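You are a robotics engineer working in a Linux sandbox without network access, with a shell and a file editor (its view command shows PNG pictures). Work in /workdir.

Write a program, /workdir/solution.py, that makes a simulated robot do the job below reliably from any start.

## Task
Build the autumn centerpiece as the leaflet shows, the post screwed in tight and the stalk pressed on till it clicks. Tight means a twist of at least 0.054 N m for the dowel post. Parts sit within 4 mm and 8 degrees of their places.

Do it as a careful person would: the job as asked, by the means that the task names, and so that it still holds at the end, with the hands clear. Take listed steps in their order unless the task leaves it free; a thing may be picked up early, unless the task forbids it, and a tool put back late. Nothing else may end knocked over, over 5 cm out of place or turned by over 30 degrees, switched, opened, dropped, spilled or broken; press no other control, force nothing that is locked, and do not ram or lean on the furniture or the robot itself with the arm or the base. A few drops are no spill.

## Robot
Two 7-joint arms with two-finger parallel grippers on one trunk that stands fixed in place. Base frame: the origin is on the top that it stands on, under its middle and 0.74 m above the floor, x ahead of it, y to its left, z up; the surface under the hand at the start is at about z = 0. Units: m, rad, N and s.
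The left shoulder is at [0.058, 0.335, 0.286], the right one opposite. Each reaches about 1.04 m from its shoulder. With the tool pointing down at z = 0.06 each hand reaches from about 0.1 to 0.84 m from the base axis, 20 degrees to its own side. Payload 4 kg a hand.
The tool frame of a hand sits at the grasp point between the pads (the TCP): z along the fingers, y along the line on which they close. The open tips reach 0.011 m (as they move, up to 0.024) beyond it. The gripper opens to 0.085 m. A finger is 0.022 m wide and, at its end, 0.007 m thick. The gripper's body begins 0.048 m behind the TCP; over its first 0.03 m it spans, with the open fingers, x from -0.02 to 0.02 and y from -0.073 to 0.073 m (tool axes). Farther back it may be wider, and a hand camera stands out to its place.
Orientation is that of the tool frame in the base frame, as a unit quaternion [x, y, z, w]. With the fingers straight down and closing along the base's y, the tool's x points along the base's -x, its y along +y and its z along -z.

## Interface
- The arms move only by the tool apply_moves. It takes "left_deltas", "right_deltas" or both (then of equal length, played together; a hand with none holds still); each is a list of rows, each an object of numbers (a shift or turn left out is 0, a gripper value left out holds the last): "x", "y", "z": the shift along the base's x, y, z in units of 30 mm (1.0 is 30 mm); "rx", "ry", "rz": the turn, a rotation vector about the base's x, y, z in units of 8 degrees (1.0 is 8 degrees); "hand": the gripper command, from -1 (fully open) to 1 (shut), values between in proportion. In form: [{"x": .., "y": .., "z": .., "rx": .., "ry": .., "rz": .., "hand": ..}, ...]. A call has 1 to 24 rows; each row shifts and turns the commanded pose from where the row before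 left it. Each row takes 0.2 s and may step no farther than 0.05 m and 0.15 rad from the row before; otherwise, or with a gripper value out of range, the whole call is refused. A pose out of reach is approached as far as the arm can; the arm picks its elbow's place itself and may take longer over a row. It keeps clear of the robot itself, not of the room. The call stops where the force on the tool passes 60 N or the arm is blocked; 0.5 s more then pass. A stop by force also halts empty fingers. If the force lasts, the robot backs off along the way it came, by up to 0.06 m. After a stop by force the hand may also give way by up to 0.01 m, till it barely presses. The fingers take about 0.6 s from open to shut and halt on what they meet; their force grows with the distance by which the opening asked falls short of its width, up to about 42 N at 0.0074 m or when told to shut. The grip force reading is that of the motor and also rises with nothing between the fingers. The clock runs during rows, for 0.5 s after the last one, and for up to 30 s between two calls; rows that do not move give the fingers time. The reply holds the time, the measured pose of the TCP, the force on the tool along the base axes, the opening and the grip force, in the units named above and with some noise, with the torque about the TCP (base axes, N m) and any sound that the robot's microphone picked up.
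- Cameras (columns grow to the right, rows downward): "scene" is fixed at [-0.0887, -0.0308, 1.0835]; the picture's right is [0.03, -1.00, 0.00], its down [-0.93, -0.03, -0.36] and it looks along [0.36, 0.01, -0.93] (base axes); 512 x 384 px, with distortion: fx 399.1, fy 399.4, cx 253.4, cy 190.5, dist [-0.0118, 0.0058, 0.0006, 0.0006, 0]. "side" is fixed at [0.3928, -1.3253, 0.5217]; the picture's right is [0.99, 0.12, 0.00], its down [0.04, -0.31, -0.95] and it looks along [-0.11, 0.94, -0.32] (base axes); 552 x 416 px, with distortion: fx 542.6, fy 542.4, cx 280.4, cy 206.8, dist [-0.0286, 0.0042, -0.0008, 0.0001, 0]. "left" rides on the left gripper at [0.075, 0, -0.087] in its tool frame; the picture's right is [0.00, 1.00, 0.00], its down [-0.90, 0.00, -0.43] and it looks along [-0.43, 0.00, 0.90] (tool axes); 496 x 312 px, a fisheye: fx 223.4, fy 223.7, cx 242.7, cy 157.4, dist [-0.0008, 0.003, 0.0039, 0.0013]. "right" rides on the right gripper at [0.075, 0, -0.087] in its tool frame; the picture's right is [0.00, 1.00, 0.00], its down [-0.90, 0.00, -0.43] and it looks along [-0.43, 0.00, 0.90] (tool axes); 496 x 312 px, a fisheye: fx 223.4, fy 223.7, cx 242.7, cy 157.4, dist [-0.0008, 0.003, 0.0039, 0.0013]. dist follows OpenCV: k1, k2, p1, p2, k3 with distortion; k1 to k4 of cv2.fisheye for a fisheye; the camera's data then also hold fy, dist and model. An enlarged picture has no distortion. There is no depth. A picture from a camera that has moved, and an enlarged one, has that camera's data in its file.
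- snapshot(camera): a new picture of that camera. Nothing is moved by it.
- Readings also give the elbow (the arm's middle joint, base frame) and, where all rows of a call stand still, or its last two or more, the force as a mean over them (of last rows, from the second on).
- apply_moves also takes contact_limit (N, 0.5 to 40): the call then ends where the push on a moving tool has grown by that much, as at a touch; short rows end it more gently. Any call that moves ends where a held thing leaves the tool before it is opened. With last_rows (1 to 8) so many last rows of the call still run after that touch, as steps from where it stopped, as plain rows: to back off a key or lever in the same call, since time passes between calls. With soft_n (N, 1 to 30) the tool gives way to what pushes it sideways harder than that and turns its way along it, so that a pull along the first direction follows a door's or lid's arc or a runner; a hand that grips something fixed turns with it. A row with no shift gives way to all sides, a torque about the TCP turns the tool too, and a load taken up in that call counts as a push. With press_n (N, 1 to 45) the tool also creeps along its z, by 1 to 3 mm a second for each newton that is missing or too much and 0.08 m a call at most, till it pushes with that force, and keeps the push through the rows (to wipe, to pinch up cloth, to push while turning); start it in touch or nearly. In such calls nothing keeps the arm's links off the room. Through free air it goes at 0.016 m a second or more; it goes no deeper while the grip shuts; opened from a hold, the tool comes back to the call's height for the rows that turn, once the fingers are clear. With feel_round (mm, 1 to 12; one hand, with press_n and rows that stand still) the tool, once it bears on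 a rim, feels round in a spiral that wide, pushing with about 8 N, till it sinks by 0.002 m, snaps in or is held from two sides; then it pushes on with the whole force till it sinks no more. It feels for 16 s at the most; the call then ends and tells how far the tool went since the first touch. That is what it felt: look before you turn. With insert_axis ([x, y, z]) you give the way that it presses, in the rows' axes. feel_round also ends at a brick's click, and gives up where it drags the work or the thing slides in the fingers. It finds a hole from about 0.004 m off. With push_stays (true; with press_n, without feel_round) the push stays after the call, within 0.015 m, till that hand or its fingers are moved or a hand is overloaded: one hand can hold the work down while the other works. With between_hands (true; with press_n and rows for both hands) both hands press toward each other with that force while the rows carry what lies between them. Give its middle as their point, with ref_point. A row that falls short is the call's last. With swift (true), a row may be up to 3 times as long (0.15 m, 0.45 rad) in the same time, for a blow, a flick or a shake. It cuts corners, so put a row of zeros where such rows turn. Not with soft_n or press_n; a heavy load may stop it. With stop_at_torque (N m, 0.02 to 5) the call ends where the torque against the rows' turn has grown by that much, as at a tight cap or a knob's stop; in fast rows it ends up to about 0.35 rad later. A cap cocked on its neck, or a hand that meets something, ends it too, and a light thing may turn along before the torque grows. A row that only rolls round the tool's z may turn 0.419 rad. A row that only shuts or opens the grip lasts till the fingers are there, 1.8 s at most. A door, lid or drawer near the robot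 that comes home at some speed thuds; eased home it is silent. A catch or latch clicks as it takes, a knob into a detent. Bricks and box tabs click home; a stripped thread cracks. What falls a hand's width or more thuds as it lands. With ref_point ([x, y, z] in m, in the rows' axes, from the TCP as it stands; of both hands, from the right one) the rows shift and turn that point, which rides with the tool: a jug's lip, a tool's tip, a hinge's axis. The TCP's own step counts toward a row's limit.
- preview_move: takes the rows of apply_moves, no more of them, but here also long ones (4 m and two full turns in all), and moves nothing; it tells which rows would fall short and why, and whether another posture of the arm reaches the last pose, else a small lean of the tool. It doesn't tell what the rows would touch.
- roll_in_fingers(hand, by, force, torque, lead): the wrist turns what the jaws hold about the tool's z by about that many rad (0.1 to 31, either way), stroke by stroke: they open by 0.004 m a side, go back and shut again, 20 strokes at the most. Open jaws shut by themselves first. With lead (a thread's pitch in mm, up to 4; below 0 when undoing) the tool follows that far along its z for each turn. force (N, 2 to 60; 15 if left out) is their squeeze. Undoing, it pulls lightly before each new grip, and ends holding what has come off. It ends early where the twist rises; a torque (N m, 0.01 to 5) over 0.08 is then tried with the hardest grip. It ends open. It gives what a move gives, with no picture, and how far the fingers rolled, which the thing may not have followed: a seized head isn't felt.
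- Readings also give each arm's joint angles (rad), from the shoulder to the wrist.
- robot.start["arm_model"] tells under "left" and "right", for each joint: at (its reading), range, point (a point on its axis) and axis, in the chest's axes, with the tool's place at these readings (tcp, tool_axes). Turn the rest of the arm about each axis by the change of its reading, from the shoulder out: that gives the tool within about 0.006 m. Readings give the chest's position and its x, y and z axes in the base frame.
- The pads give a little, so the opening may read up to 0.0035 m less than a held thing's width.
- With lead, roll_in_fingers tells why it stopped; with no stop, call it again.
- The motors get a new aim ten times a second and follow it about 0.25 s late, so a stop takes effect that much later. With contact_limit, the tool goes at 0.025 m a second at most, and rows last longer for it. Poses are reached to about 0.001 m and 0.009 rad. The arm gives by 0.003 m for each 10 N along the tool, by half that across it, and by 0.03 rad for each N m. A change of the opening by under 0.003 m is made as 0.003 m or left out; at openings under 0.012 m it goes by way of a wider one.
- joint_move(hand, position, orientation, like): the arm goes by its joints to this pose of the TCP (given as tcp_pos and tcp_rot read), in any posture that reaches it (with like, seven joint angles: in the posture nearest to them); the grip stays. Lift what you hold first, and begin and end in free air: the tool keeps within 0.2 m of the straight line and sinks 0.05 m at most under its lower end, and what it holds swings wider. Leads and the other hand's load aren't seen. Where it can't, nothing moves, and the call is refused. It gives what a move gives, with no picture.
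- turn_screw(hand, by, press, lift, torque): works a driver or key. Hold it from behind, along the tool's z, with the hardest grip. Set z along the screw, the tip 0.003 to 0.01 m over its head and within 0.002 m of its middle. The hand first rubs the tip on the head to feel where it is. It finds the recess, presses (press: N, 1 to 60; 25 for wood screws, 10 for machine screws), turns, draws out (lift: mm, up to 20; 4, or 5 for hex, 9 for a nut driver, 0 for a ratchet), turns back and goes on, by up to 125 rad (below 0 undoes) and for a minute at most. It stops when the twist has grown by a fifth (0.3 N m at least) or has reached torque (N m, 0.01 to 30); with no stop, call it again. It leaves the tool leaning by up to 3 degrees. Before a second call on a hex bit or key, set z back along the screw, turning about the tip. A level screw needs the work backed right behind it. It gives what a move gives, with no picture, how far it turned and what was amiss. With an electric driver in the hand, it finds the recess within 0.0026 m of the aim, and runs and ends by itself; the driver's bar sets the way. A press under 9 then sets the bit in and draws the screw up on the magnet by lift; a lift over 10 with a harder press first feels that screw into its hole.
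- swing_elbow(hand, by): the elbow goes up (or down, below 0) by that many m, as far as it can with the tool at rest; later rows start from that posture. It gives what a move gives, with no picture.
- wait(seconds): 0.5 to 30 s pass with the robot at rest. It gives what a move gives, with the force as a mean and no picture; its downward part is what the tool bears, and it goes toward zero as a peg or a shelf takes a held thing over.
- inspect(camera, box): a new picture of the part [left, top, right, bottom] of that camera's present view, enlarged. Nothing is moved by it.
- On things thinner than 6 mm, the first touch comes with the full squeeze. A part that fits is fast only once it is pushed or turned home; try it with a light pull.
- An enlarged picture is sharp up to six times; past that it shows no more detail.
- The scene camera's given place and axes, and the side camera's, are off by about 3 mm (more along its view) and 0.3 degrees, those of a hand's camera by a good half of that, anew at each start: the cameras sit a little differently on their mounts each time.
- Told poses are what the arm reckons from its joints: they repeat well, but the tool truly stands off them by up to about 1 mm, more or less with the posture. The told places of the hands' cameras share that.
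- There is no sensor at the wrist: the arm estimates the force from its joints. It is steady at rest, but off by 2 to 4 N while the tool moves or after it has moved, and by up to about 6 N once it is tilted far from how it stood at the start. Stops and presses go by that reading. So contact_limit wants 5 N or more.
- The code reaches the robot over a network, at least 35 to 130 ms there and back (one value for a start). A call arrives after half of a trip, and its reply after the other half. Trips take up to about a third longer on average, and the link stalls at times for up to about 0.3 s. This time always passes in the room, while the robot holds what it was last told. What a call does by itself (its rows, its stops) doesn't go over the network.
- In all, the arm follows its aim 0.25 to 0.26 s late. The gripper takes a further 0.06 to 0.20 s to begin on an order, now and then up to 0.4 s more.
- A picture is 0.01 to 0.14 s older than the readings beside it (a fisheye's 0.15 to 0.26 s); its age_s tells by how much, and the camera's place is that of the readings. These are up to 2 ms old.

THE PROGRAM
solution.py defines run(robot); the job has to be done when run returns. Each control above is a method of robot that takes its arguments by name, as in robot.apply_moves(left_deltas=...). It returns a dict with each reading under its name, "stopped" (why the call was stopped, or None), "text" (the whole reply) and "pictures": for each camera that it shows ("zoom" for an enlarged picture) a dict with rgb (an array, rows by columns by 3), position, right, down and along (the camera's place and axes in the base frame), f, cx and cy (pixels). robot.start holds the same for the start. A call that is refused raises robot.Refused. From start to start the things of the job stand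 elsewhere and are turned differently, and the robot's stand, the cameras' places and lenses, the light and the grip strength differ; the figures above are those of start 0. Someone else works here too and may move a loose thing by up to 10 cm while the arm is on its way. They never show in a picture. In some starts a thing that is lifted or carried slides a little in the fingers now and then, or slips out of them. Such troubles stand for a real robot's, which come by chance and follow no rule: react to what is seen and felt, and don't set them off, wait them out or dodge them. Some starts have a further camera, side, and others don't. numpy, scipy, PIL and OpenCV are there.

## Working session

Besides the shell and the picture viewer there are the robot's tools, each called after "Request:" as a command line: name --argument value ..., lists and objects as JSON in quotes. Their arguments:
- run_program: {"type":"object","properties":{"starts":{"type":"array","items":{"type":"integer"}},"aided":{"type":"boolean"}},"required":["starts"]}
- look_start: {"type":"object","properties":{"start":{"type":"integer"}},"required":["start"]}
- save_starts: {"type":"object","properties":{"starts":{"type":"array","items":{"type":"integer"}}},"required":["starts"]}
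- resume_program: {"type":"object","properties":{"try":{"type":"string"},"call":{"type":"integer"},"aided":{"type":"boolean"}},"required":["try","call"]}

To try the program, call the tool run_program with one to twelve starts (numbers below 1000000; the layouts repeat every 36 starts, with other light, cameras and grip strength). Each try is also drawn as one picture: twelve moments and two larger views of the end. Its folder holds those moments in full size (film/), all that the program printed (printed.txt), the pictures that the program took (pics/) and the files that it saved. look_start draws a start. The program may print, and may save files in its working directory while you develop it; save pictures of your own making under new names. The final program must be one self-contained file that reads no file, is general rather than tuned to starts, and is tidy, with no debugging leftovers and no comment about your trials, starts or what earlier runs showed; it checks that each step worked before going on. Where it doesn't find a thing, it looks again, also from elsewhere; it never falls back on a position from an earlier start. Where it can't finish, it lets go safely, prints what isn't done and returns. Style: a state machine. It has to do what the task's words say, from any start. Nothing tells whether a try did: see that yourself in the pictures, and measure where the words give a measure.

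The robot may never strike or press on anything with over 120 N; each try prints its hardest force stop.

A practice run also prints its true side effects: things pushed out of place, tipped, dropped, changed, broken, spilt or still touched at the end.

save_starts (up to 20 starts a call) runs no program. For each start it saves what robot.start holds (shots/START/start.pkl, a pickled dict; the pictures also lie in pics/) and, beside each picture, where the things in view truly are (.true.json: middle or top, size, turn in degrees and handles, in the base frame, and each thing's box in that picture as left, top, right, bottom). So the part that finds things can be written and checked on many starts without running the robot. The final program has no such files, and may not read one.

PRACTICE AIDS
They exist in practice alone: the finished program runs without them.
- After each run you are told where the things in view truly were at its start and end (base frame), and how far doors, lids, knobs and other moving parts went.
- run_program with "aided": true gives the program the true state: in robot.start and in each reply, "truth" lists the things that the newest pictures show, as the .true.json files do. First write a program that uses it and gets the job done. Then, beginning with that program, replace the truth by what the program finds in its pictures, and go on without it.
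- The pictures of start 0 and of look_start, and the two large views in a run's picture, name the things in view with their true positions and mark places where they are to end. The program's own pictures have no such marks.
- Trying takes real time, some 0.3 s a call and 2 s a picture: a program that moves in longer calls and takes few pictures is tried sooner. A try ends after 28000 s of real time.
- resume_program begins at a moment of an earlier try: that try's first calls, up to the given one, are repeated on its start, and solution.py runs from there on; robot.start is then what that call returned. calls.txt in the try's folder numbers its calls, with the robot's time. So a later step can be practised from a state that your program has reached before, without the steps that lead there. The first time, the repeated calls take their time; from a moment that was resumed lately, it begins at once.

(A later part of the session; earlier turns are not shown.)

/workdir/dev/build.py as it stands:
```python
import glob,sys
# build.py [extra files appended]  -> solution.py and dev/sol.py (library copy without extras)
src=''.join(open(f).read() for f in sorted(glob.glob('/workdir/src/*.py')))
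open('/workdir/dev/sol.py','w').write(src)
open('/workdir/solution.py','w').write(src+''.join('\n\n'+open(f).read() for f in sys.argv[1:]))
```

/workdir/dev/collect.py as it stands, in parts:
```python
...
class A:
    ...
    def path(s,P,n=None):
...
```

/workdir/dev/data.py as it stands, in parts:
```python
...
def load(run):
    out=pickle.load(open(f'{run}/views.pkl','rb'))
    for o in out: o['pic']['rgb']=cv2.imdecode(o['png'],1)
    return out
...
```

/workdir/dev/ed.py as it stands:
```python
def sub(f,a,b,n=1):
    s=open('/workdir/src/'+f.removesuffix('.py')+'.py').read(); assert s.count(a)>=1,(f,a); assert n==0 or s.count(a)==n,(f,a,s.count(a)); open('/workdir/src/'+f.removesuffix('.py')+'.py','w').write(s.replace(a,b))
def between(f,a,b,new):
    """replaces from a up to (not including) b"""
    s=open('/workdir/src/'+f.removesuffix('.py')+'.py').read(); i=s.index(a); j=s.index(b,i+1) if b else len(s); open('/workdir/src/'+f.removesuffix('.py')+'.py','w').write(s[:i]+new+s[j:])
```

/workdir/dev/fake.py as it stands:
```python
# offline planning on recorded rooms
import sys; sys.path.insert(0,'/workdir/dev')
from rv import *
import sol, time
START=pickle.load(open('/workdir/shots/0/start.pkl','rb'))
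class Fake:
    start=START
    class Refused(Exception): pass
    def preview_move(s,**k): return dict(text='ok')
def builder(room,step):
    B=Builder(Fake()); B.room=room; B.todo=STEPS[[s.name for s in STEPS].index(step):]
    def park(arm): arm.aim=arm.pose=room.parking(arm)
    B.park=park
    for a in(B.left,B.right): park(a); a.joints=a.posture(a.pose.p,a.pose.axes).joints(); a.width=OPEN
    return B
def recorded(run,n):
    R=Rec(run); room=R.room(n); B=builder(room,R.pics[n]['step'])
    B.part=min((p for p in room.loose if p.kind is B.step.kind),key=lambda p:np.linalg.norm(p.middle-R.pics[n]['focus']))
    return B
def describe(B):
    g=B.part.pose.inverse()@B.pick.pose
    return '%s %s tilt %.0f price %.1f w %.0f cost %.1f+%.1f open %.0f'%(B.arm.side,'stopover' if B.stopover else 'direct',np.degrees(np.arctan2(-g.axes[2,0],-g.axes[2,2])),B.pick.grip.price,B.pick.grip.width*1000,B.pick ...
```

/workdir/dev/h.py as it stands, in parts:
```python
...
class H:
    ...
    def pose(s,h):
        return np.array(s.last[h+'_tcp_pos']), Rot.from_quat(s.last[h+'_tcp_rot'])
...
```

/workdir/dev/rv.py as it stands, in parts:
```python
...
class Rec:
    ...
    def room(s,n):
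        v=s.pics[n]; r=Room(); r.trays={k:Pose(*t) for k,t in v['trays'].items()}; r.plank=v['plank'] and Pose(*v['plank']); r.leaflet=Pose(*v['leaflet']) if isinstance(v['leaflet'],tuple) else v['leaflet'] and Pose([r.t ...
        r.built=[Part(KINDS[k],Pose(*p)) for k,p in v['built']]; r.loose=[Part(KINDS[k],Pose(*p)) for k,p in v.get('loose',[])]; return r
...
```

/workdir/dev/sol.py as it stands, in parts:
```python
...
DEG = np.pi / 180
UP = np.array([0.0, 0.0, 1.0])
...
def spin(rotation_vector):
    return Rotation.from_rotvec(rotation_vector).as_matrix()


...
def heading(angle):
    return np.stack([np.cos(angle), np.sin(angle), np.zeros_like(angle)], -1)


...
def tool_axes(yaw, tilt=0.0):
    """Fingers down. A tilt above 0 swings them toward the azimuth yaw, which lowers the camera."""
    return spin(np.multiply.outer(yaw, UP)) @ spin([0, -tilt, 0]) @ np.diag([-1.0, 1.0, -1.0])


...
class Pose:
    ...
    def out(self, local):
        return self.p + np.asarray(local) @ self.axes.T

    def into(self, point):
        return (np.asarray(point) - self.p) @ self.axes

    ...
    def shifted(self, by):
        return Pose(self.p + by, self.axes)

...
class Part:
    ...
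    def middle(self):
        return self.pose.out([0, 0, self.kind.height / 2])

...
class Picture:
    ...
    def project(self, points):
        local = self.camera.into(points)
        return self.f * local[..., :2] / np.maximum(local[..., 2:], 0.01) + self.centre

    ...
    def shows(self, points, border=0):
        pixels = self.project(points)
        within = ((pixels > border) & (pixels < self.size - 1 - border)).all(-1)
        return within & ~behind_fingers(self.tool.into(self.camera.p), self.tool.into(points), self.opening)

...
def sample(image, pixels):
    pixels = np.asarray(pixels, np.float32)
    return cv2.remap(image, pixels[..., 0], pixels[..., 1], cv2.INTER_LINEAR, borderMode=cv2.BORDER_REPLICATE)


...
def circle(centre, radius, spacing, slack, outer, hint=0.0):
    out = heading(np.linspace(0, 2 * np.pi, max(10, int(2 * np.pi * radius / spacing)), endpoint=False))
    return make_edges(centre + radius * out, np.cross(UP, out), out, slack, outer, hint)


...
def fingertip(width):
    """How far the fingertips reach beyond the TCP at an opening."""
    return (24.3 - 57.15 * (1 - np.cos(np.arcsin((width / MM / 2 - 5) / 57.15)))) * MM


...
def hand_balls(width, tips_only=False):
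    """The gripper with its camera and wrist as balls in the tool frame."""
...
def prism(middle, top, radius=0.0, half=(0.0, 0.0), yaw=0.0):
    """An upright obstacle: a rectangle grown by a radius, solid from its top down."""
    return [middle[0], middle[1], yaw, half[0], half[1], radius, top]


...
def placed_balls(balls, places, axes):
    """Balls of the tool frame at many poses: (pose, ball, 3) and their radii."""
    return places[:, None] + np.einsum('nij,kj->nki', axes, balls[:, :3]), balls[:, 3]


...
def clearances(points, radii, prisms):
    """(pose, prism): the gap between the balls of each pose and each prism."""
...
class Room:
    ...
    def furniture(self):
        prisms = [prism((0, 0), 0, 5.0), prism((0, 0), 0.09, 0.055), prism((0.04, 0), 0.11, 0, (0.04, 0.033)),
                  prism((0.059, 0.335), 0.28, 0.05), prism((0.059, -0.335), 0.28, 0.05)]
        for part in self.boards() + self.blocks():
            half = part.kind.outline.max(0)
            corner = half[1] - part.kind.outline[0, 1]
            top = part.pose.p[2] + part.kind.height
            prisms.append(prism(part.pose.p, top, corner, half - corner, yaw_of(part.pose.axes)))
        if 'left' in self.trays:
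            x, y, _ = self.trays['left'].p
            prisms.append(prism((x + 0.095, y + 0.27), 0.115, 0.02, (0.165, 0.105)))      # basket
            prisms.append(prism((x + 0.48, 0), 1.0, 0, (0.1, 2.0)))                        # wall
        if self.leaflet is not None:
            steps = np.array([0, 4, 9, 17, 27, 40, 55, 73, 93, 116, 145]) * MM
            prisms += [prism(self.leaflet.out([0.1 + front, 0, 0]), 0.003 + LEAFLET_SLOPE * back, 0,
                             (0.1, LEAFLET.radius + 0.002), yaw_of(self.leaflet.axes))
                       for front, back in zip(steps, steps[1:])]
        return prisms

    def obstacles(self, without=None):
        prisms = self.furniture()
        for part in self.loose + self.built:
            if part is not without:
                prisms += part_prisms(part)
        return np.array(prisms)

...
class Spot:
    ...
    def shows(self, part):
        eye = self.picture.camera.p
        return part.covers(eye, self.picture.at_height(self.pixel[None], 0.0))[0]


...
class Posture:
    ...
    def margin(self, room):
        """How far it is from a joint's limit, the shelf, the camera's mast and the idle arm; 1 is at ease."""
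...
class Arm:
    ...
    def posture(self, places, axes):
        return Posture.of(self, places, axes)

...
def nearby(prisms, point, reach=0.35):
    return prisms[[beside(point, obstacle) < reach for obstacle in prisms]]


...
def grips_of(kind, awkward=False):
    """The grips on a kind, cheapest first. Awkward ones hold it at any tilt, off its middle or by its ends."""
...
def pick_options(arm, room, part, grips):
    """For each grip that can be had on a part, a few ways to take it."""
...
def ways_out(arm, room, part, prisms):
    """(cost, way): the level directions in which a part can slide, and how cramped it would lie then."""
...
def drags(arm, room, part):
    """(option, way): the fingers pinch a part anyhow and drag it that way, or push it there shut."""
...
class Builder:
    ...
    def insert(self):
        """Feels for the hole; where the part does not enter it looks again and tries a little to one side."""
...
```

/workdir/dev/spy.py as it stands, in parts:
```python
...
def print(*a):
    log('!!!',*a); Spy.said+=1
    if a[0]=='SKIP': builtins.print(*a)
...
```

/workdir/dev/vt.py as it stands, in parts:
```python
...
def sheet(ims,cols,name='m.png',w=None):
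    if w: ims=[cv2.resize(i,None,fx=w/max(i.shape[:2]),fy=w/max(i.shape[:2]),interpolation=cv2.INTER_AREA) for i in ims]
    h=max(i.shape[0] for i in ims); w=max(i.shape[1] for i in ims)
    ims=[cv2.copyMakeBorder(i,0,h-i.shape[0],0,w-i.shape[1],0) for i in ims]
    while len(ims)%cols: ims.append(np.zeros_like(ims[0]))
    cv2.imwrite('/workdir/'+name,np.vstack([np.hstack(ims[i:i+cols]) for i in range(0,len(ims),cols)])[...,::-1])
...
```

View /workdir/m.png

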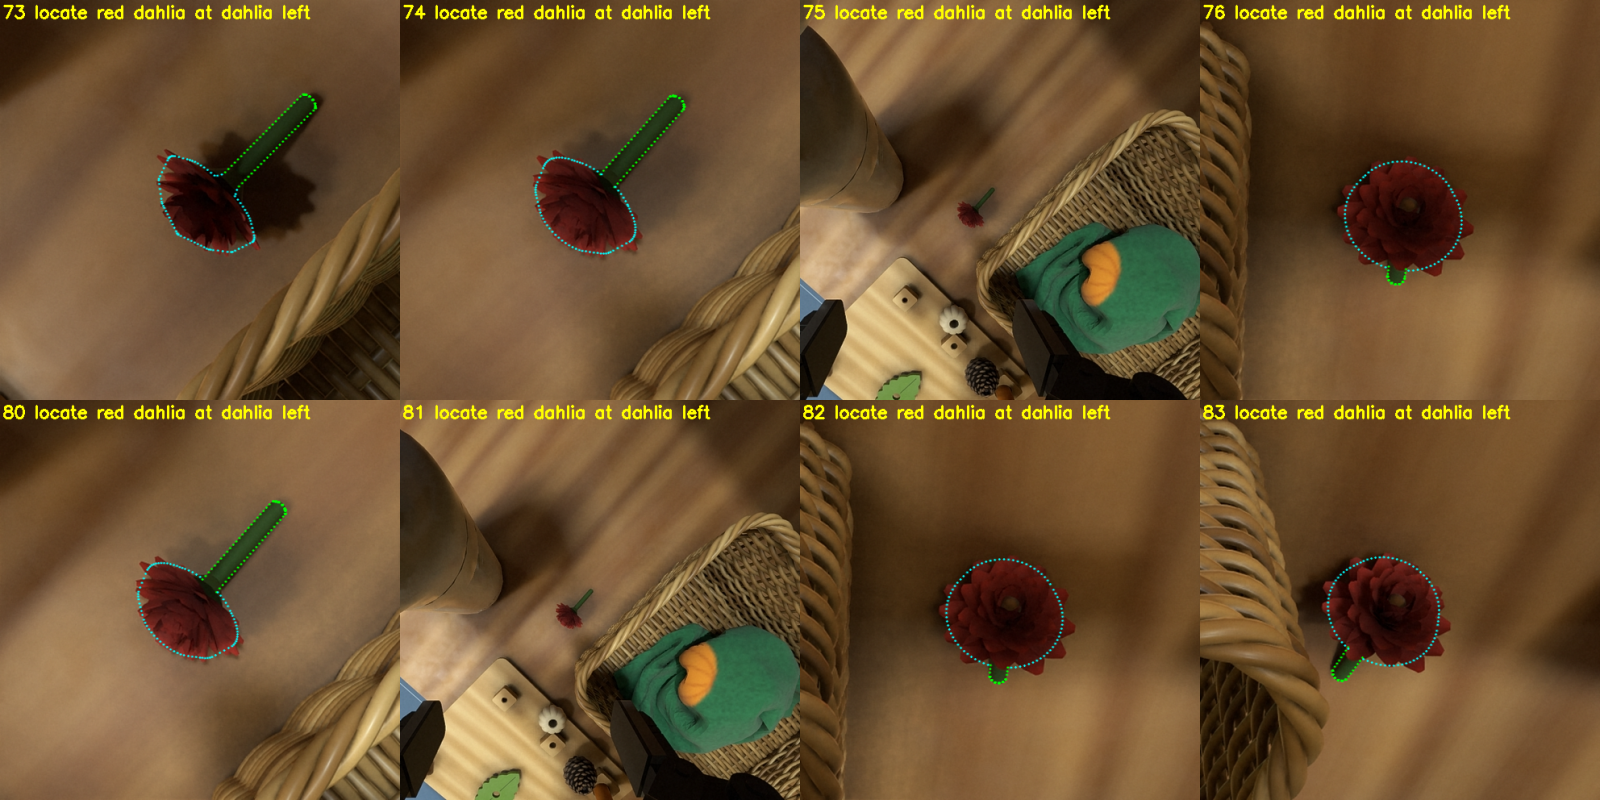

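```bash
cd /workdir/dev; cat > t50.py <<'E'
from fake import *
B=recorded('036_start32',75); room=B.room; part=B.part
print(part.pose.p,part.pose.axis,room.trays['left'].p,room.trays['right'].p,room.plank.p, room.shelf_y)
print([(p.kind.name,p.middle.round(3)) for p in room.loose])
prisms=nearby(room.obstacles(without=part),part.middle)
for i,p in enumerate(prisms): print(i,p.round(3))
for arm in (B.left,B.right):
    print(arm.side)
    print('ways',[(round(c,1),np.round(np.degrees(np.arctan2(w[1],w[0])))) for c,w in ways_out(arm,room,part,prisms)])
    print('drags',len(list(drags(arm,room,part))))
    bulk=part.pose.out(part.kind.bulk)
    for tilt in range(-75,76,15):
        row=''
        for yaw in range(0,360,15):
            ax=tool_axes(yaw*DEG,tilt*DEG)[None]; pl=(np.r_[bulk[:2],0.012]-ax[0]@[0,0,fingertip(0.05)])[None]
            lifted=pl+[0,0,0.1]
            m=min(arm.posture(pl,ax).margin(room)[0],arm.posture(lifted,ax).margin(room)[0])
            g=clearances(*placed_balls(hand_balls(0.052),pl,ax),prisms)[0]
            row+=' %5s'%(('%d'%(g.min()*1000)+('b%d'%g.argmin() if g.min()<0 else '')) if m>-0.2 else '.')
        print('%4d'%tilt,row)
E
python3 t50.py
```

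```text
[0.18 0.43 0.  ] [ 0.02 -0.94  0.35] [0.3  0.18 0.  ] [ 0.3  -0.43  0.  ] [ 0.25 -0.13  0.  ] 0.4895733839721129
[('large leaf', array([0.3 , 0.14, 0.02])), ('orange pumpkin', array([0.18, 0.09, 0.03])), ('small leaf', array([ 0.3 , -0.37,  0.02])), ('lilac pumpkin', array([ 0.21, -0.37,  0.02])), ('cream pumpkin', array([0.27, 0.27, 0.02])), ('stalk', array([ 0.37, -0.44,  0.02])), ('cone', array([0.34, 0.26, 0.04])), ('cone', array([ 0.36, -0.55,  0.03])), ('holder', array([ 0.47, -0.4 ,  0.01])), ('holder', array([0.01, 0.1 , 0.02])), ('pink dahlia', array([ 0.07, -0.44,  0.03])), ('candle', array([ 0.4 , -0.48,  0.07])), ('candle', array([0.4 , 0.25, 0.07])), ('red dahlia', array([0.18, 0.4 , 0.01]))]
0 [0. 0. 0. 0. 0. 5. 0.]
1 [0.06 0.34 0.   0.   0.   0.05 0.28]
2 [ 0.3   0.18 -0.    0.13  0.1   0.01  0.01]
3 [ 0.4   0.18 -0.    0.01  0.01  0.    0.03]
4 [ 0.4   0.25 -0.    0.02  0.02  0.    0.03]
5 [ 0.3   0.25 -0.    0.01  0.01  0.    0.03]
6 [ 0.21  0.25 -0.    0.01  0.01  0.    0.03]
7 [ 0.3   0.14 -0.    0.01  0.01  0.    0.02]
8 [0.4  0.45 0.   0.17 0.1  0.02 0.12]
9 [0.3  0.14 1.57 0.02 0.   0.02 0.02]
10 [0.18 0.09 0.   0.   0.   0.03 0.03]
11 [0.18 0.09 0.   0.   0.   0.02 0.05]
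12 [0.18 0.09 0.   0.   0.   0.01 0.05]
13 [0.27 0.27 1.4  0.   0.   0.02 0.02]
14 [0.27 0.27 1.4  0.   0.   0.02 0.03]
15 [0.27 0.28 1.4  0.   0.   0.02 0.04]
16 [0.27 0.28 1.4  0.   0.   0.02 0.04]
17 [0.34 0.26 0.   0.   0.   0.02 0.05]
18 [0.34 0.26 0.   0.   0.   0.01 0.07]
19 [0.34 0.26 0.   0.   0.   0.01 0.07]
20 [0.01 0.1  0.   0.   0.   0.02 0.04]
21 [0.01 0.1  0.   0.   0.   0.01 0.04]
22 [0.01 0.1  0.   0.   0.   0.01 0.03]
23 [0.4  0.25 0.   0.   0.   0.01 0.11]
24 [0.4  0.25 0.   0.   0.   0.01 0.11]
25 [0.4  0.25 0.   0.   0.   0.   0.12]
left
ways [(np.float64(22.7), np.float64(80.0)), (np.float64(20.4), np.float64(100.0)), (np.float64(19.9), np.float64(120.0)), (np.float64(20.2), np.float64(140.0)), (np.float64(21.2), np.float64(160.0)), (np.float64(22.4), np.float64(180.0)), (np.float64(23.2), np.float64(-160.0)), (np.float64(22.8), np.float64(-140.0)), (np.float64(22.6), np.float64(-120.0)), (np.float64(22.9), np.float64(-100.0)), (np.float64(24.8), np.float64(-80.0))]
drags 0
 -75      .     .     .     .     .     .     .     .     .     .     .     .     .     .     .     .     .     .     .     .     .     .     .     .
 -60      .     .     .     .     .     .     .     .     .     .     .     .     .     .     .     .     .     .     .     .     .     .     .     .
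 -45      .     .     .     .     .     .     .     .     .     .     .     .     .     .     .     .     .     .     .     .     .     .     .     .
 -30      .     .     .     .     .     .     .     .     .     .     .     .     .     .     .     .     .     .     .     .     .     .     .     .
 -15      .     .     .     .     .     .     .     .     .     .     .     .     .     .     .     .     .     .     .     .     .     .     .     .
   0      .     .     .     .     .     .     .     .     .     .     .     .     .     .     .     .     .     .     .     .     .     .     .     .
  15      .     .     .     .     .     .     .     .     .     .     .     .     .     .     .     .     .     .     .     .     .     .     .     .
  30      .     .     .     .     .     .     .     .     .     . -46b8 -51b8 -55b8 -55b8     .     .     .     .     .     .     .     .     .     .
  45      .     .     .     .     .     .     . -43b8 -53b8 -60b8 -60b8 -55b8 -85b8 -90b8     .     .     .     .     .     .     .     .     .     .
  60      .     .     .     .     .     . -30b8 -41b8 -52b8 -64b8 -73b8 -73b8 -87b8     .     .     .     .     .     .     .     .     .     .     .
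  75      .     .     .     .     . -50b0 -50b0 -50b0 -50b8 -63b8 -79b8 -90b8 -109b8     .     .     .     .     .     .     .     .     .     .     .
right
ways [(np.float64(31.4), np.float64(80.0)), (np.float64(28.5), np.float64(100.0)), (np.float64(27.1), np.float64(120.0)), (np.float64(26.1), np.float64(140.0)), (np.float64(25.8), np.float64(160.0)), (np.float64(25.8), np.float64(180.0)), (np.float64(25.6), np.float64(-160.0)), (np.float64(24.7), np.float64(-140.0)), (np.float64(24.5), np.float64(-120.0)), (np.float64(25.3), np.float64(-100.0)), (np.float64(27.9), np.float64(-80.0))]
drags 0
 -75      .     .     .     .     .     .     .     .     .     .     .     .     .     .     .     .     .     .     .     .     .     .     .     .
 -60      .     .     .     .     .     .     .     .     .     .     .     .     .     .     .     .     .     .     . -41b8     .     .     .     .
 -45      .     .     .     .     .     .     .     .     .     .     .     .     .     .     .     .     .     .     . -43b8     .     .     .     .
 -30      .     .     .     .     .     .     .     .     .     .     .     .     .     .     .     .     .     . -37b8 -44b8     .     .     .     .
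 -15      .     .     .     .     .     .     .     .     .     .     .     .     .     .     .     .     .     . -36b8 -40b8     .     .     .     .
   0      .     .     .     .     .     .     .     .     .     .     .     .     .     .     .     .     .     .     .     .     .     .     .     .
  15      .     .     .     .     .     .     . -40b8     .     .     .     .     .     .     .     .     .     .     .     .     .     .     .     .
  30      .     .     .     .     .     . -37b8 -44b8     .     .     .     .     .     .     .     .     .     .     .     .     .     .     .     .
  45      .     .     .     .     .     .     . -43b8     .     .     .     .     .     .     .     .     .     .     .     .     .     .     .     .
  60      .     .     .     .     .     .     . -41b8     .     .     .     .     .     .     .     .     .     .     .     .     .     .     .     .
  75      .     .     .     .     .     .     . -50b0     .     .     .     .     .     .     .     .     .     .     .     .     .     .     .     .
```

```bash
cd /workdir; ls shots/0 shots/0/pics 2>/dev/null | head -20; python3 - <<'E'
import json,glob
for s in range(24):
    seen={}
    for f in sorted(glob.glob(f'shots/{s}/**/*.true.json',recursive=True)):
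        d=json.load(open(f))
        for t in (d if isinstance(d,list) else d.get('things',d)): seen[t['name']]=t
    if s==0:
        for t in seen.values(): print({k:v for k,v in t.items() if k!='box'})
    print(s,[(n,t.get('middle') or t.get('top'),t.get('size'),t.get('turn')) for n,t in seen.items() if 'basket' in n or 'tray' in n])
E
```

```text
shots/0:
pics
start.pkl

shots/0/pics:
000_left.json
000_left.png
000_left.true.json
000_right.json
000_right.png
000_right.true.json
000_scene.json
000_scene.png
000_scene.true.json
000_side.json
000_side.png
000_side.true.json
{'name': 'centerpiece plank', 'centre': [0.257, -0.006, 0.016], 'size': [0.32, 0.13, 0.031], 'yaw': 28.0, 'tilt': 0, 'foot_top_z': [0.0, 0.031]}
{'name': 'large wooden leaf', 'centre': [0.345, 0.241, 0.021], 'size': [0.092, 0.048, 0.005], 'yaw': -90.0, 'tilt': 0, 'foot_top_z': [0.018, 0.023]}
{'name': 'orange wooden pumpkin', 'centre': [0.107, 0.228, 0.021], 'size': [0.058, 0.055, 0.042], 'yaw': 102.0, 'tilt': 0, 'foot_top_z': [0.0, 0.042]}
{'name': 'small wooden leaf', 'centre': [0.347, -0.271, 0.021], 'size': [0.078, 0.04, 0.005], 'yaw': -90.0, 'tilt': 0, 'foot_top_z': [0.018, 0.023]}
{'name': 'lilac wooden pumpkin', 'centre': [0.107, -0.205, 0.018], 'size': [0.048, 0.046, 0.035], 'yaw': -77.0, 'tilt': 0, 'foot_top_z': [0.0, 0.035]}
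{'name': 'cream wooden pumpkin', 'centre': [0.505, 0.321, 0.017], 'size': [0.038, 0.036, 0.028], 'yaw': -126.0, 'tilt': 27, 'foot_top_z': [-0.007, 0.041]}
{'name': 'candle holder', 'centre': [0.33, -0.48, 0.017], 'size': [0.034, 0.034, 0.032], 'yaw': -176.0, 'tilt': 90, 'foot_top_z': [-0.006, 0.04]}
{'name': 'dinner candle', 'centre': [0.445, -0.38, 0.063], 'size': [0.021, 0.021, 0.108], 'yaw': -90.0, 'tilt': 0, 'foot_top_z': [0.009, 0.117]}
{'name': 'pegged pine cone', 'centre': [0.472, -0.302, 0.044], 'size': [0.043, 0.043, 0.069], 'yaw': 93.0, 'tilt': 0, 'foot_top_z': [0.009, 0.078]}
{'name': 'red silk dahlia', 'centre': [0.255, 0.352, 0.04], 'size': [0.041, 0.041, 0.062], 'yaw': -90.0, 'tilt': 0, 'foot_top_z': [0.009, 0.071]}
{'name': 'yellow silk dahlia', 'centre': [0.237, -0.344, 0.04], 'size': [0.041, 0.041, 0.062], 'yaw': 77.0, 'tilt': 0, 'foot_top_z': [0.009, 0.071]}
{'name': 'pink silk dahlia', 'centre': [0.098, -0.474, 0.031], 'size': [0.041, 0.041, 0.062], 'yaw': 90.0, 'tilt': 0, 'foot_top_z': [0.0, 0.062]}
{'name': 'dowel post', 'centre': [0.445, 0.28, 0.078], 'size': [0.01, 0.01, 0.138], 'yaw': -90.0, 'tilt': 0, 'foot_top_z': [0.009, 0.147]}
0 []
1 []
2 []
3 []
4 []
5 []
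6 []
7 []
8 []
9 []
10 []
11 []
12 []
13 []
14 []
15 []
16 []
17 []
18 []
19 []
20 []
21 []
22 []
23 []
```

```bash
cd /workdir/dev; cat > t51.py <<'E'
from rv import *
import sys
R=Rec(sys.argv[1]); ns=[int(a) for a in sys.argv[2].split(',')]
room=R.room(max(ns)); x,y,_=room.trays['left'].p
def rr(cx,cy,hx,hy,r,z):
    a=np.linspace(0,np.pi/2,8); q=np.c_[hx+r*np.cos(a),hy+r*np.sin(a)]
    o=np.vstack([q,q[::-1]*[-1,1],-q,q[::-1]*[1,-1],q[:1]])
    o=np.vstack([np.linspace(a,b,12) for a,b in zip(o,o[1:])])
    return np.c_[o+[cx,cy],np.full(len(o),z)]
ims=[]
for n in ns:
    P=R[n]; im=P.raw.copy()
    for pts,c in ((rr(x+0.095,y+0.27,0.165,0.105,0.02,0.115),(0,0,255)),(rr(x+0.095,y+0.27,0.165,0.105,0.02,0.0),(255,0,0))):
        for u in P.project(pts)[P.camera.into(pts)[:,2]>0.02]: cv2.circle(im,(int(u[0]),int(u[1])),2,c,-1)
    cv2.putText(im,str(n),(3,22),0,0.7,(255,255,0),2); ims.append(im); print(n,P.camera.p.round(3),im.shape)
sheet(ims,3,w=530)
E
python3 t51.py 036_start32 6,7,8,9,75,78
```

```text
6 [0.31 0.03 0.47] (496, 496, 3)
7 [0.31 0.03 0.47] (496, 496, 3)
8 [0.31 0.24 0.47] (496, 496, 3)
9 [0.31 0.24 0.47] (496, 496, 3)
75 [0.16 0.35 0.33] (496, 496, 3)
78 [0.28 0.2  0.25] (496, 496, 3)
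```

View /workdir/m.png

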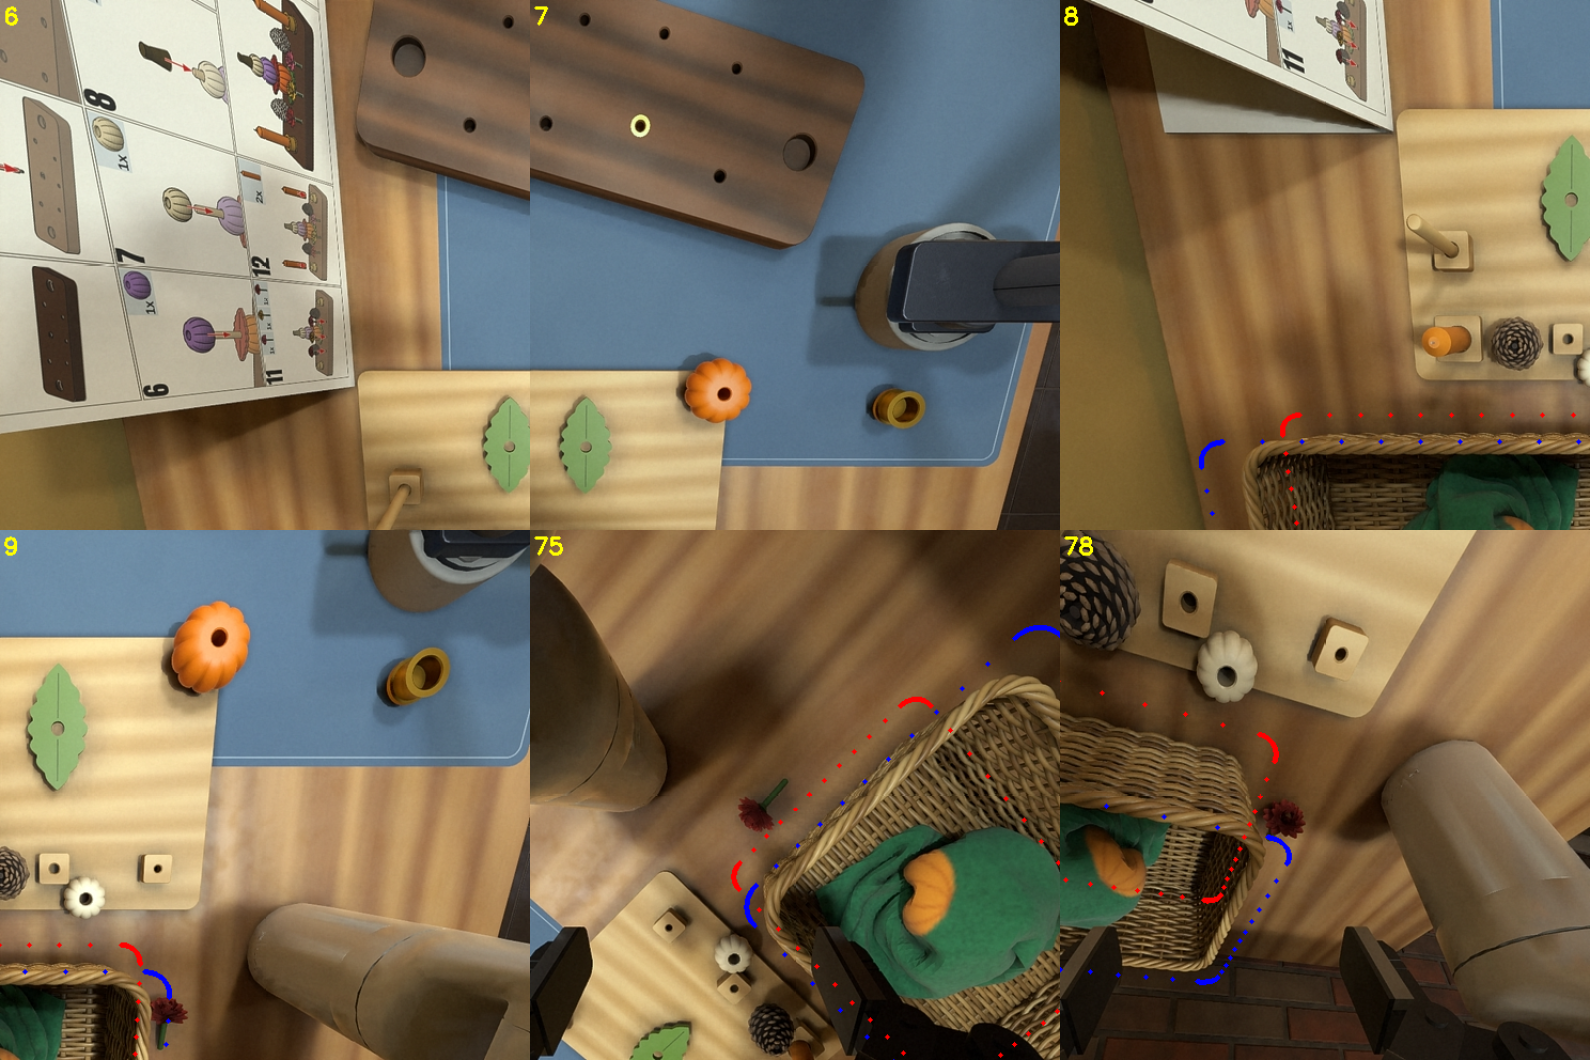

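```bash
cd /workdir/dev; cat > t52.py <<'E'
from rv import *
import sys
ims=[]
for spec in sys.argv[2:]:
    run,ns=spec.split(':'); R=Rec(run); ns=[int(a) for a in ns.split(',')]
    room=R.room(max(max(ns),16)); x,y,_=room.trays['left'].p; h=float(sys.argv[1])
    xs,ys=np.meshgrid(np.arange(0.32,-0.14,-0.001),np.arange(0.46,0.08,-0.001),indexing='ij')
    pts=np.dstack([xs+x,ys+y,np.full_like(xs,h)])
    for n in ns:
        P=R[n]; im=(sample(P.raw.astype(np.float32),P.project(pts))*P.shows(pts)[...,None]).astype(np.uint8).copy()
        for v in np.arange(-0.1,0.31,0.05): r=int(round((0.32-v)*1000)); im[r,::3]=255; cv2.putText(im,'%.2f'%v,(0,r),0,0.4,(255,255,0),1)
        for v in np.arange(0.1,0.46,0.05): c=int(round((0.46-v)*1000)); im[::3,c]=255; cv2.putText(im,'%.2f'%v,(c-12,455),0,0.35,(255,255,0),1)
        cv2.putText(im,'%s %d'%(run[4:],n),(40,14),0,0.5,(255,255,0),2); ims.append(im)
while len(ims)%4: ims.append(0*ims[0])
cv2.imwrite('/workdir/m.png',np.vstack([np.hstack(ims[i:i+4]) for i in range(0,len(ims),4)])[...,::-1])
E
python3 t52.py 0.1 036_start32:8,9,75,78,81,84,87,90; python3 - <<'E'
import sys; sys.path.insert(0,'/workdir/dev')
from rv import *
R=Rec('036_start32')
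for n in (8,9,75,78,81,84,87,90): print(n,(R[n].camera.p-R.room(75).trays['left'].p).round(3))
E
```

```text
8 [0.01 0.06 0.47]
9 [0.01 0.06 0.47]
75 [-0.14  0.17  0.33]
78 [-0.02  0.02  0.25]
81 [-0.14  0.18  0.33]
84 [-0.02  0.02  0.25]
87 [-0.15  0.18  0.33]
90 [-0.02  0.02  0.25]
```

View /workdir/m.png

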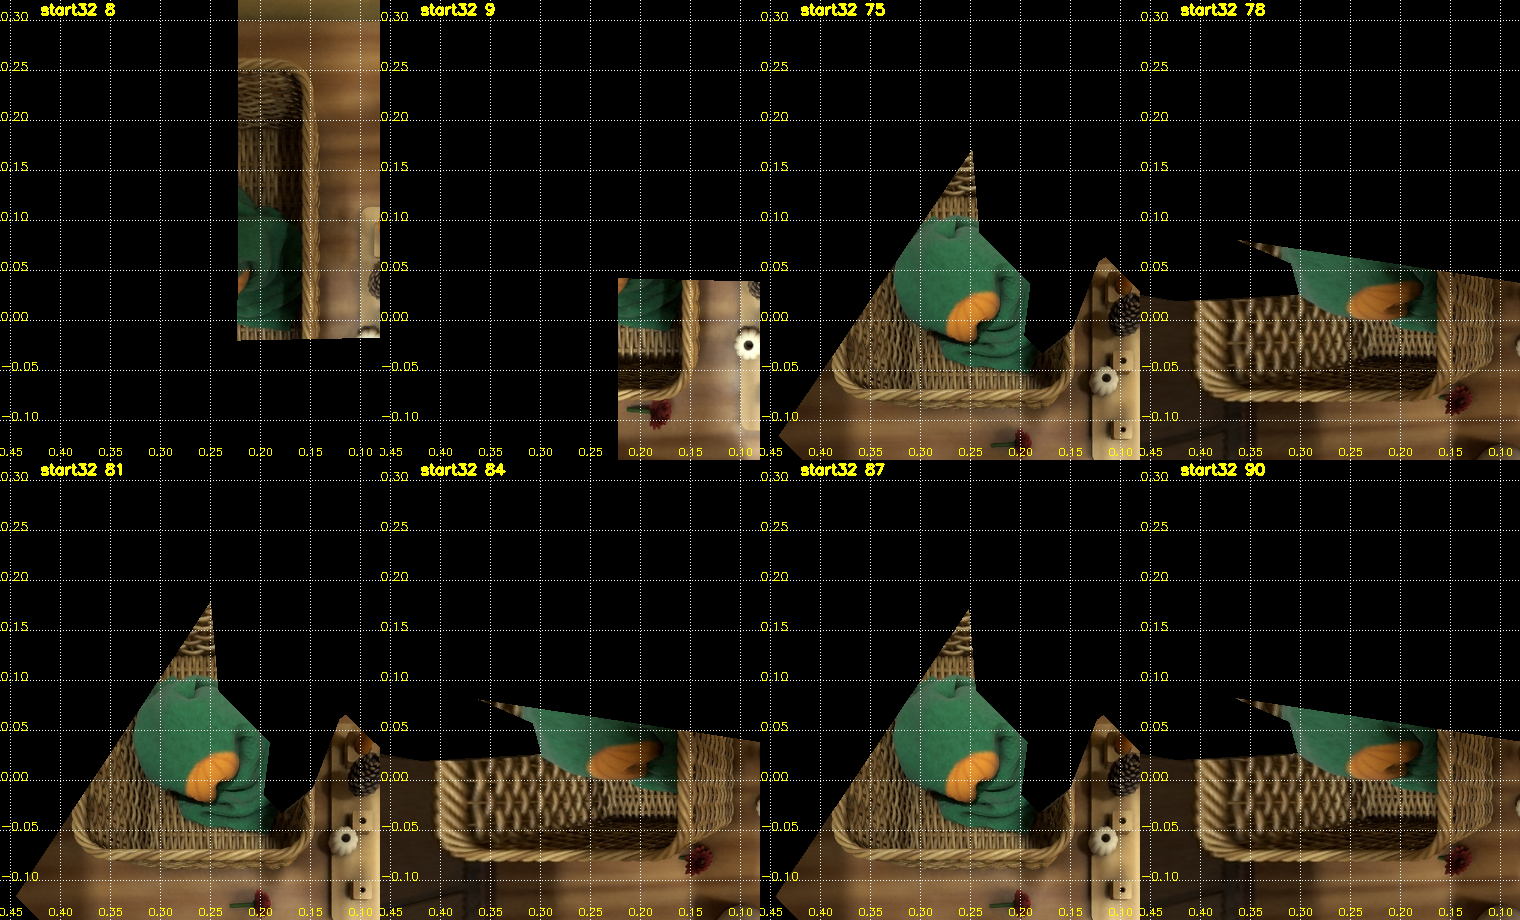

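```bash
cd /workdir/dev; cat > t53.py <<'E'
from fake import *
B=recorded('036_start32',75); room=B.room; part=B.part
prisms=nearby(room.obstacles(without=part),part.middle)
x,y,_=room.trays['left'].p
prisms[8]=prism((x+0.09,y+0.265),0.115,0.04,(0.132,0.082))
bulk=part.pose.out(part.kind.bulk); print(bulk*1000, part.pose.p*1000)
O=[(az,lean,sp) for lean in range(0,61,10) for az in (range(0,360,15) if lean else [0]) for sp in range(0,360,15)]
axes=np.array([spin(lean*DEG*np.cross(UP,heading(np.array(az*DEG))))@tool_axes(sp*DEG) for az,lean,sp in O])
for name,pt,op in (('stem end',np.r_[part.pose.p[:2]+[0,0.012],0.002],0.0),('pinch head',np.r_[bulk[:2],0.008],0.052),('pinch stem',np.r_[part.pose.out([0,0,0.02])[:2],0.002],0.016),('head right',np.r_[bulk[:2]+[0.012,0.025],0.002],0.0),('head left',np.r_[bulk[:2]+[-0.015,0.02],0.002],0.0)):
  for arm in (B.left,B.right):
    tips=axes@hand_balls(op,tips_only=True)[:,:3].T
    pl=pt-np.c_[tips[:,:2].mean(2),tips[:,2].min(1)]
    m=np.minimum(arm.posture(pl,axes).margin(room),arm.posture(pl+[0,0,0.1],axes).margin(room))
    g=clearances(*placed_balls(hand_balls(op),pl,axes),prisms[1:])
    ok=m>-0.2
    best=np.argsort(-np.where(ok,g.min(1),-9))[:6]
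    print(name,arm.side,ok.sum(),[(O[i],round(m[i],2),round(g[i].min()*1000),g[i].argmin()+1) for i in best if ok[i]])
E
python3 t53.py | sed 's/np.float64//g; s/np.int64//g'
```

```text
[185.57 387.84  17.45] [184.44 432.45   0.96]
stem end left 412 [((0, 20, 345), (0.09), -25, (8)), ((285, 60, 150), (0.01), -30, (8)), ((285, 60, 330), (0.01), -31, (8)), ((285, 60, 225), (0.01), -32, (8)), ((0, 20, 30), (-0.11), -34, (8)), ((0, 20, 330), (0.09), -34, (8))]
stem end right 108 [((270, 30, 210), (0.14), -6, (8)), ((270, 20, 210), (0.14), -6, (8)), ((270, 20, 30), (0.14), -6, (8)), ((270, 20, 195), (0.14), -7, (8)), ((270, 20, 15), (0.14), -9, (8)), ((285, 20, 30), (-0.1), -13, (8))]
pinch head left 527 [((270, 60, 165), (0.09), 6, (8)), ((270, 60, 210), (0.09), 5, (8)), ((270, 60, 30), (0.09), 5, (8)), ((270, 60, 195), (0.09), 3, (6)), ((270, 60, 15), (0.09), 3, (6)), ((285, 60, 15), (0.96), 2, (8))]
pinch head right 220 [((270, 20, 195), (0.17), 4, (8)), ((270, 10, 195), (0.17), 2, (8)), ((270, 30, 195), (0.18), 2, (8)), ((285, 60, 15), (0.15), 2, (8)), ((270, 30, 210), (0.18), 2, (8)), ((270, 20, 210), (0.17), 1, (8))]
pinch stem left 502 [((285, 60, 0), (0.54), -15, (8)), ((285, 50, 225), (-0.07), -16, (8)), ((285, 50, 345), (-0.07), -17, (8)), ((285, 50, 165), (-0.07), -17, (8)), ((285, 60, 345), (0.54), -19, (8)), ((285, 60, 165), (0.54), -19, (8))]
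pinch stem right 217 [((255, 10, 195), (-0.17), 1, (8)), ((270, 30, 210), (0.16), 1, (8)), ((270, 20, 210), (0.16), -2, (8)), ((255, 10, 210), (-0.17), -2, (8)), ((270, 10, 195), (-0.06), -3, (8)), ((255, 10, 180), (-0.17), -3, (8))]
head right left 545 [((285, 60, 0), (0.78), -19, (8)), ((285, 60, 15), (0.79), -20, (8)), ((285, 60, 180), (0.78), -21, (8)), ((285, 60, 30), (0.78), -24, (8)), ((285, 50, 0), (0.15), -25, (8)), ((285, 50, 225), (0.16), -25, (8))]
head right right 155 [((240, 10, 195), (-0.17), 1, (8)), ((240, 10, 180), (-0.17), 0, (8)), ((255, 20, 195), (-0.16), -1, (8)), ((255, 30, 195), (-0.15), -1, (8)), ((255, 30, 210), (-0.15), -2, (8)), ((255, 10, 195), (-0.07), -4, (8))]
head left left 415 [((285, 60, 345), (0.4), -5, (8)), ((285, 60, 0), (0.4), -6, (8)), ((285, 60, 165), (0.4), -7, (16)), ((285, 60, 60), (0.4), -9, (8)), ((285, 60, 30), (0.4), -9, (8)), ((285, 60, 15), (0.4), -9, (8))]
head left right 174 [((270, 10, 210), (-0.19), 0, (8)), ((270, 10, 225), (-0.19), -2, (8)), ((270, 10, 315), (-0.19), -2, (8)), ((270, 10, 330), (-0.19), -4, (8)), ((285, 30, 225), (0.17), -4, (8)), ((285, 10, 210), (0.04), -4, (8))]
```

```bash
cd /workdir/dev; python3 - <<'E'
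from ed import *
sub('d1_room',"prisms.append(prism((x + 0.095, y + 0.27), 0.115, 0.02, (0.165, 0.105)))      # basket","prisms.append(prism((x + 0.09, y + 0.265), 0.115, 0.04, (0.132, 0.082)))      # basket")
E
cd ..; python3 dev/build.py; cd dev; cat > t54.py <<'E'
from fake import *
B=recorded('036_start32',75); room=B.room; part=B.part; p0=part.pose
G=grips_of(part.kind,awkward=True)[:60]
for dy in (0,-0.03,-0.05,-0.07):
    row=''
    for dx in (0,-0.02,-0.04):
        part.pose=p0.shifted([dx,dy,0])
        for arm in (B.left,B.right):
            P=list(pick_options(arm,room,part,G))
            row+=' %s%3d(%4.1f)'%(arm.side[0],len(P),min([p[0].cost for p in P],default=0))
        row+=' |'
    print(dy,row,flush=True)
E
time python3 t54.py; python3 t52.py 0.11 034_start120:8,9,10,11 034_start127:8,9,10,11 034_start129:8,9 034_start144:8,9 > /dev/null
```

```text
0  l  0( 0.0) r  0( 0.0) | l  0( 0.0) r  0( 0.0) | l  0( 0.0) r  0( 0.0) |
-0.03  l  2(18.8) r  0( 0.0) | l  0( 0.0) r 16(15.8) | l  0( 0.0) r  0( 0.0) |
-0.05  l 13( 9.7) r 23( 6.8) | l 10( 8.4) r 27( 8.6) | l  1(12.5) r  0( 0.0) |
-0.07  l 18( 6.7) r 34( 3.7) | l 15( 7.1) r 29( 6.7) | l 14( 8.6) r  4(28.7) |
real	0m5.124s
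user	0m5.057s
sys	0m0.096s
```

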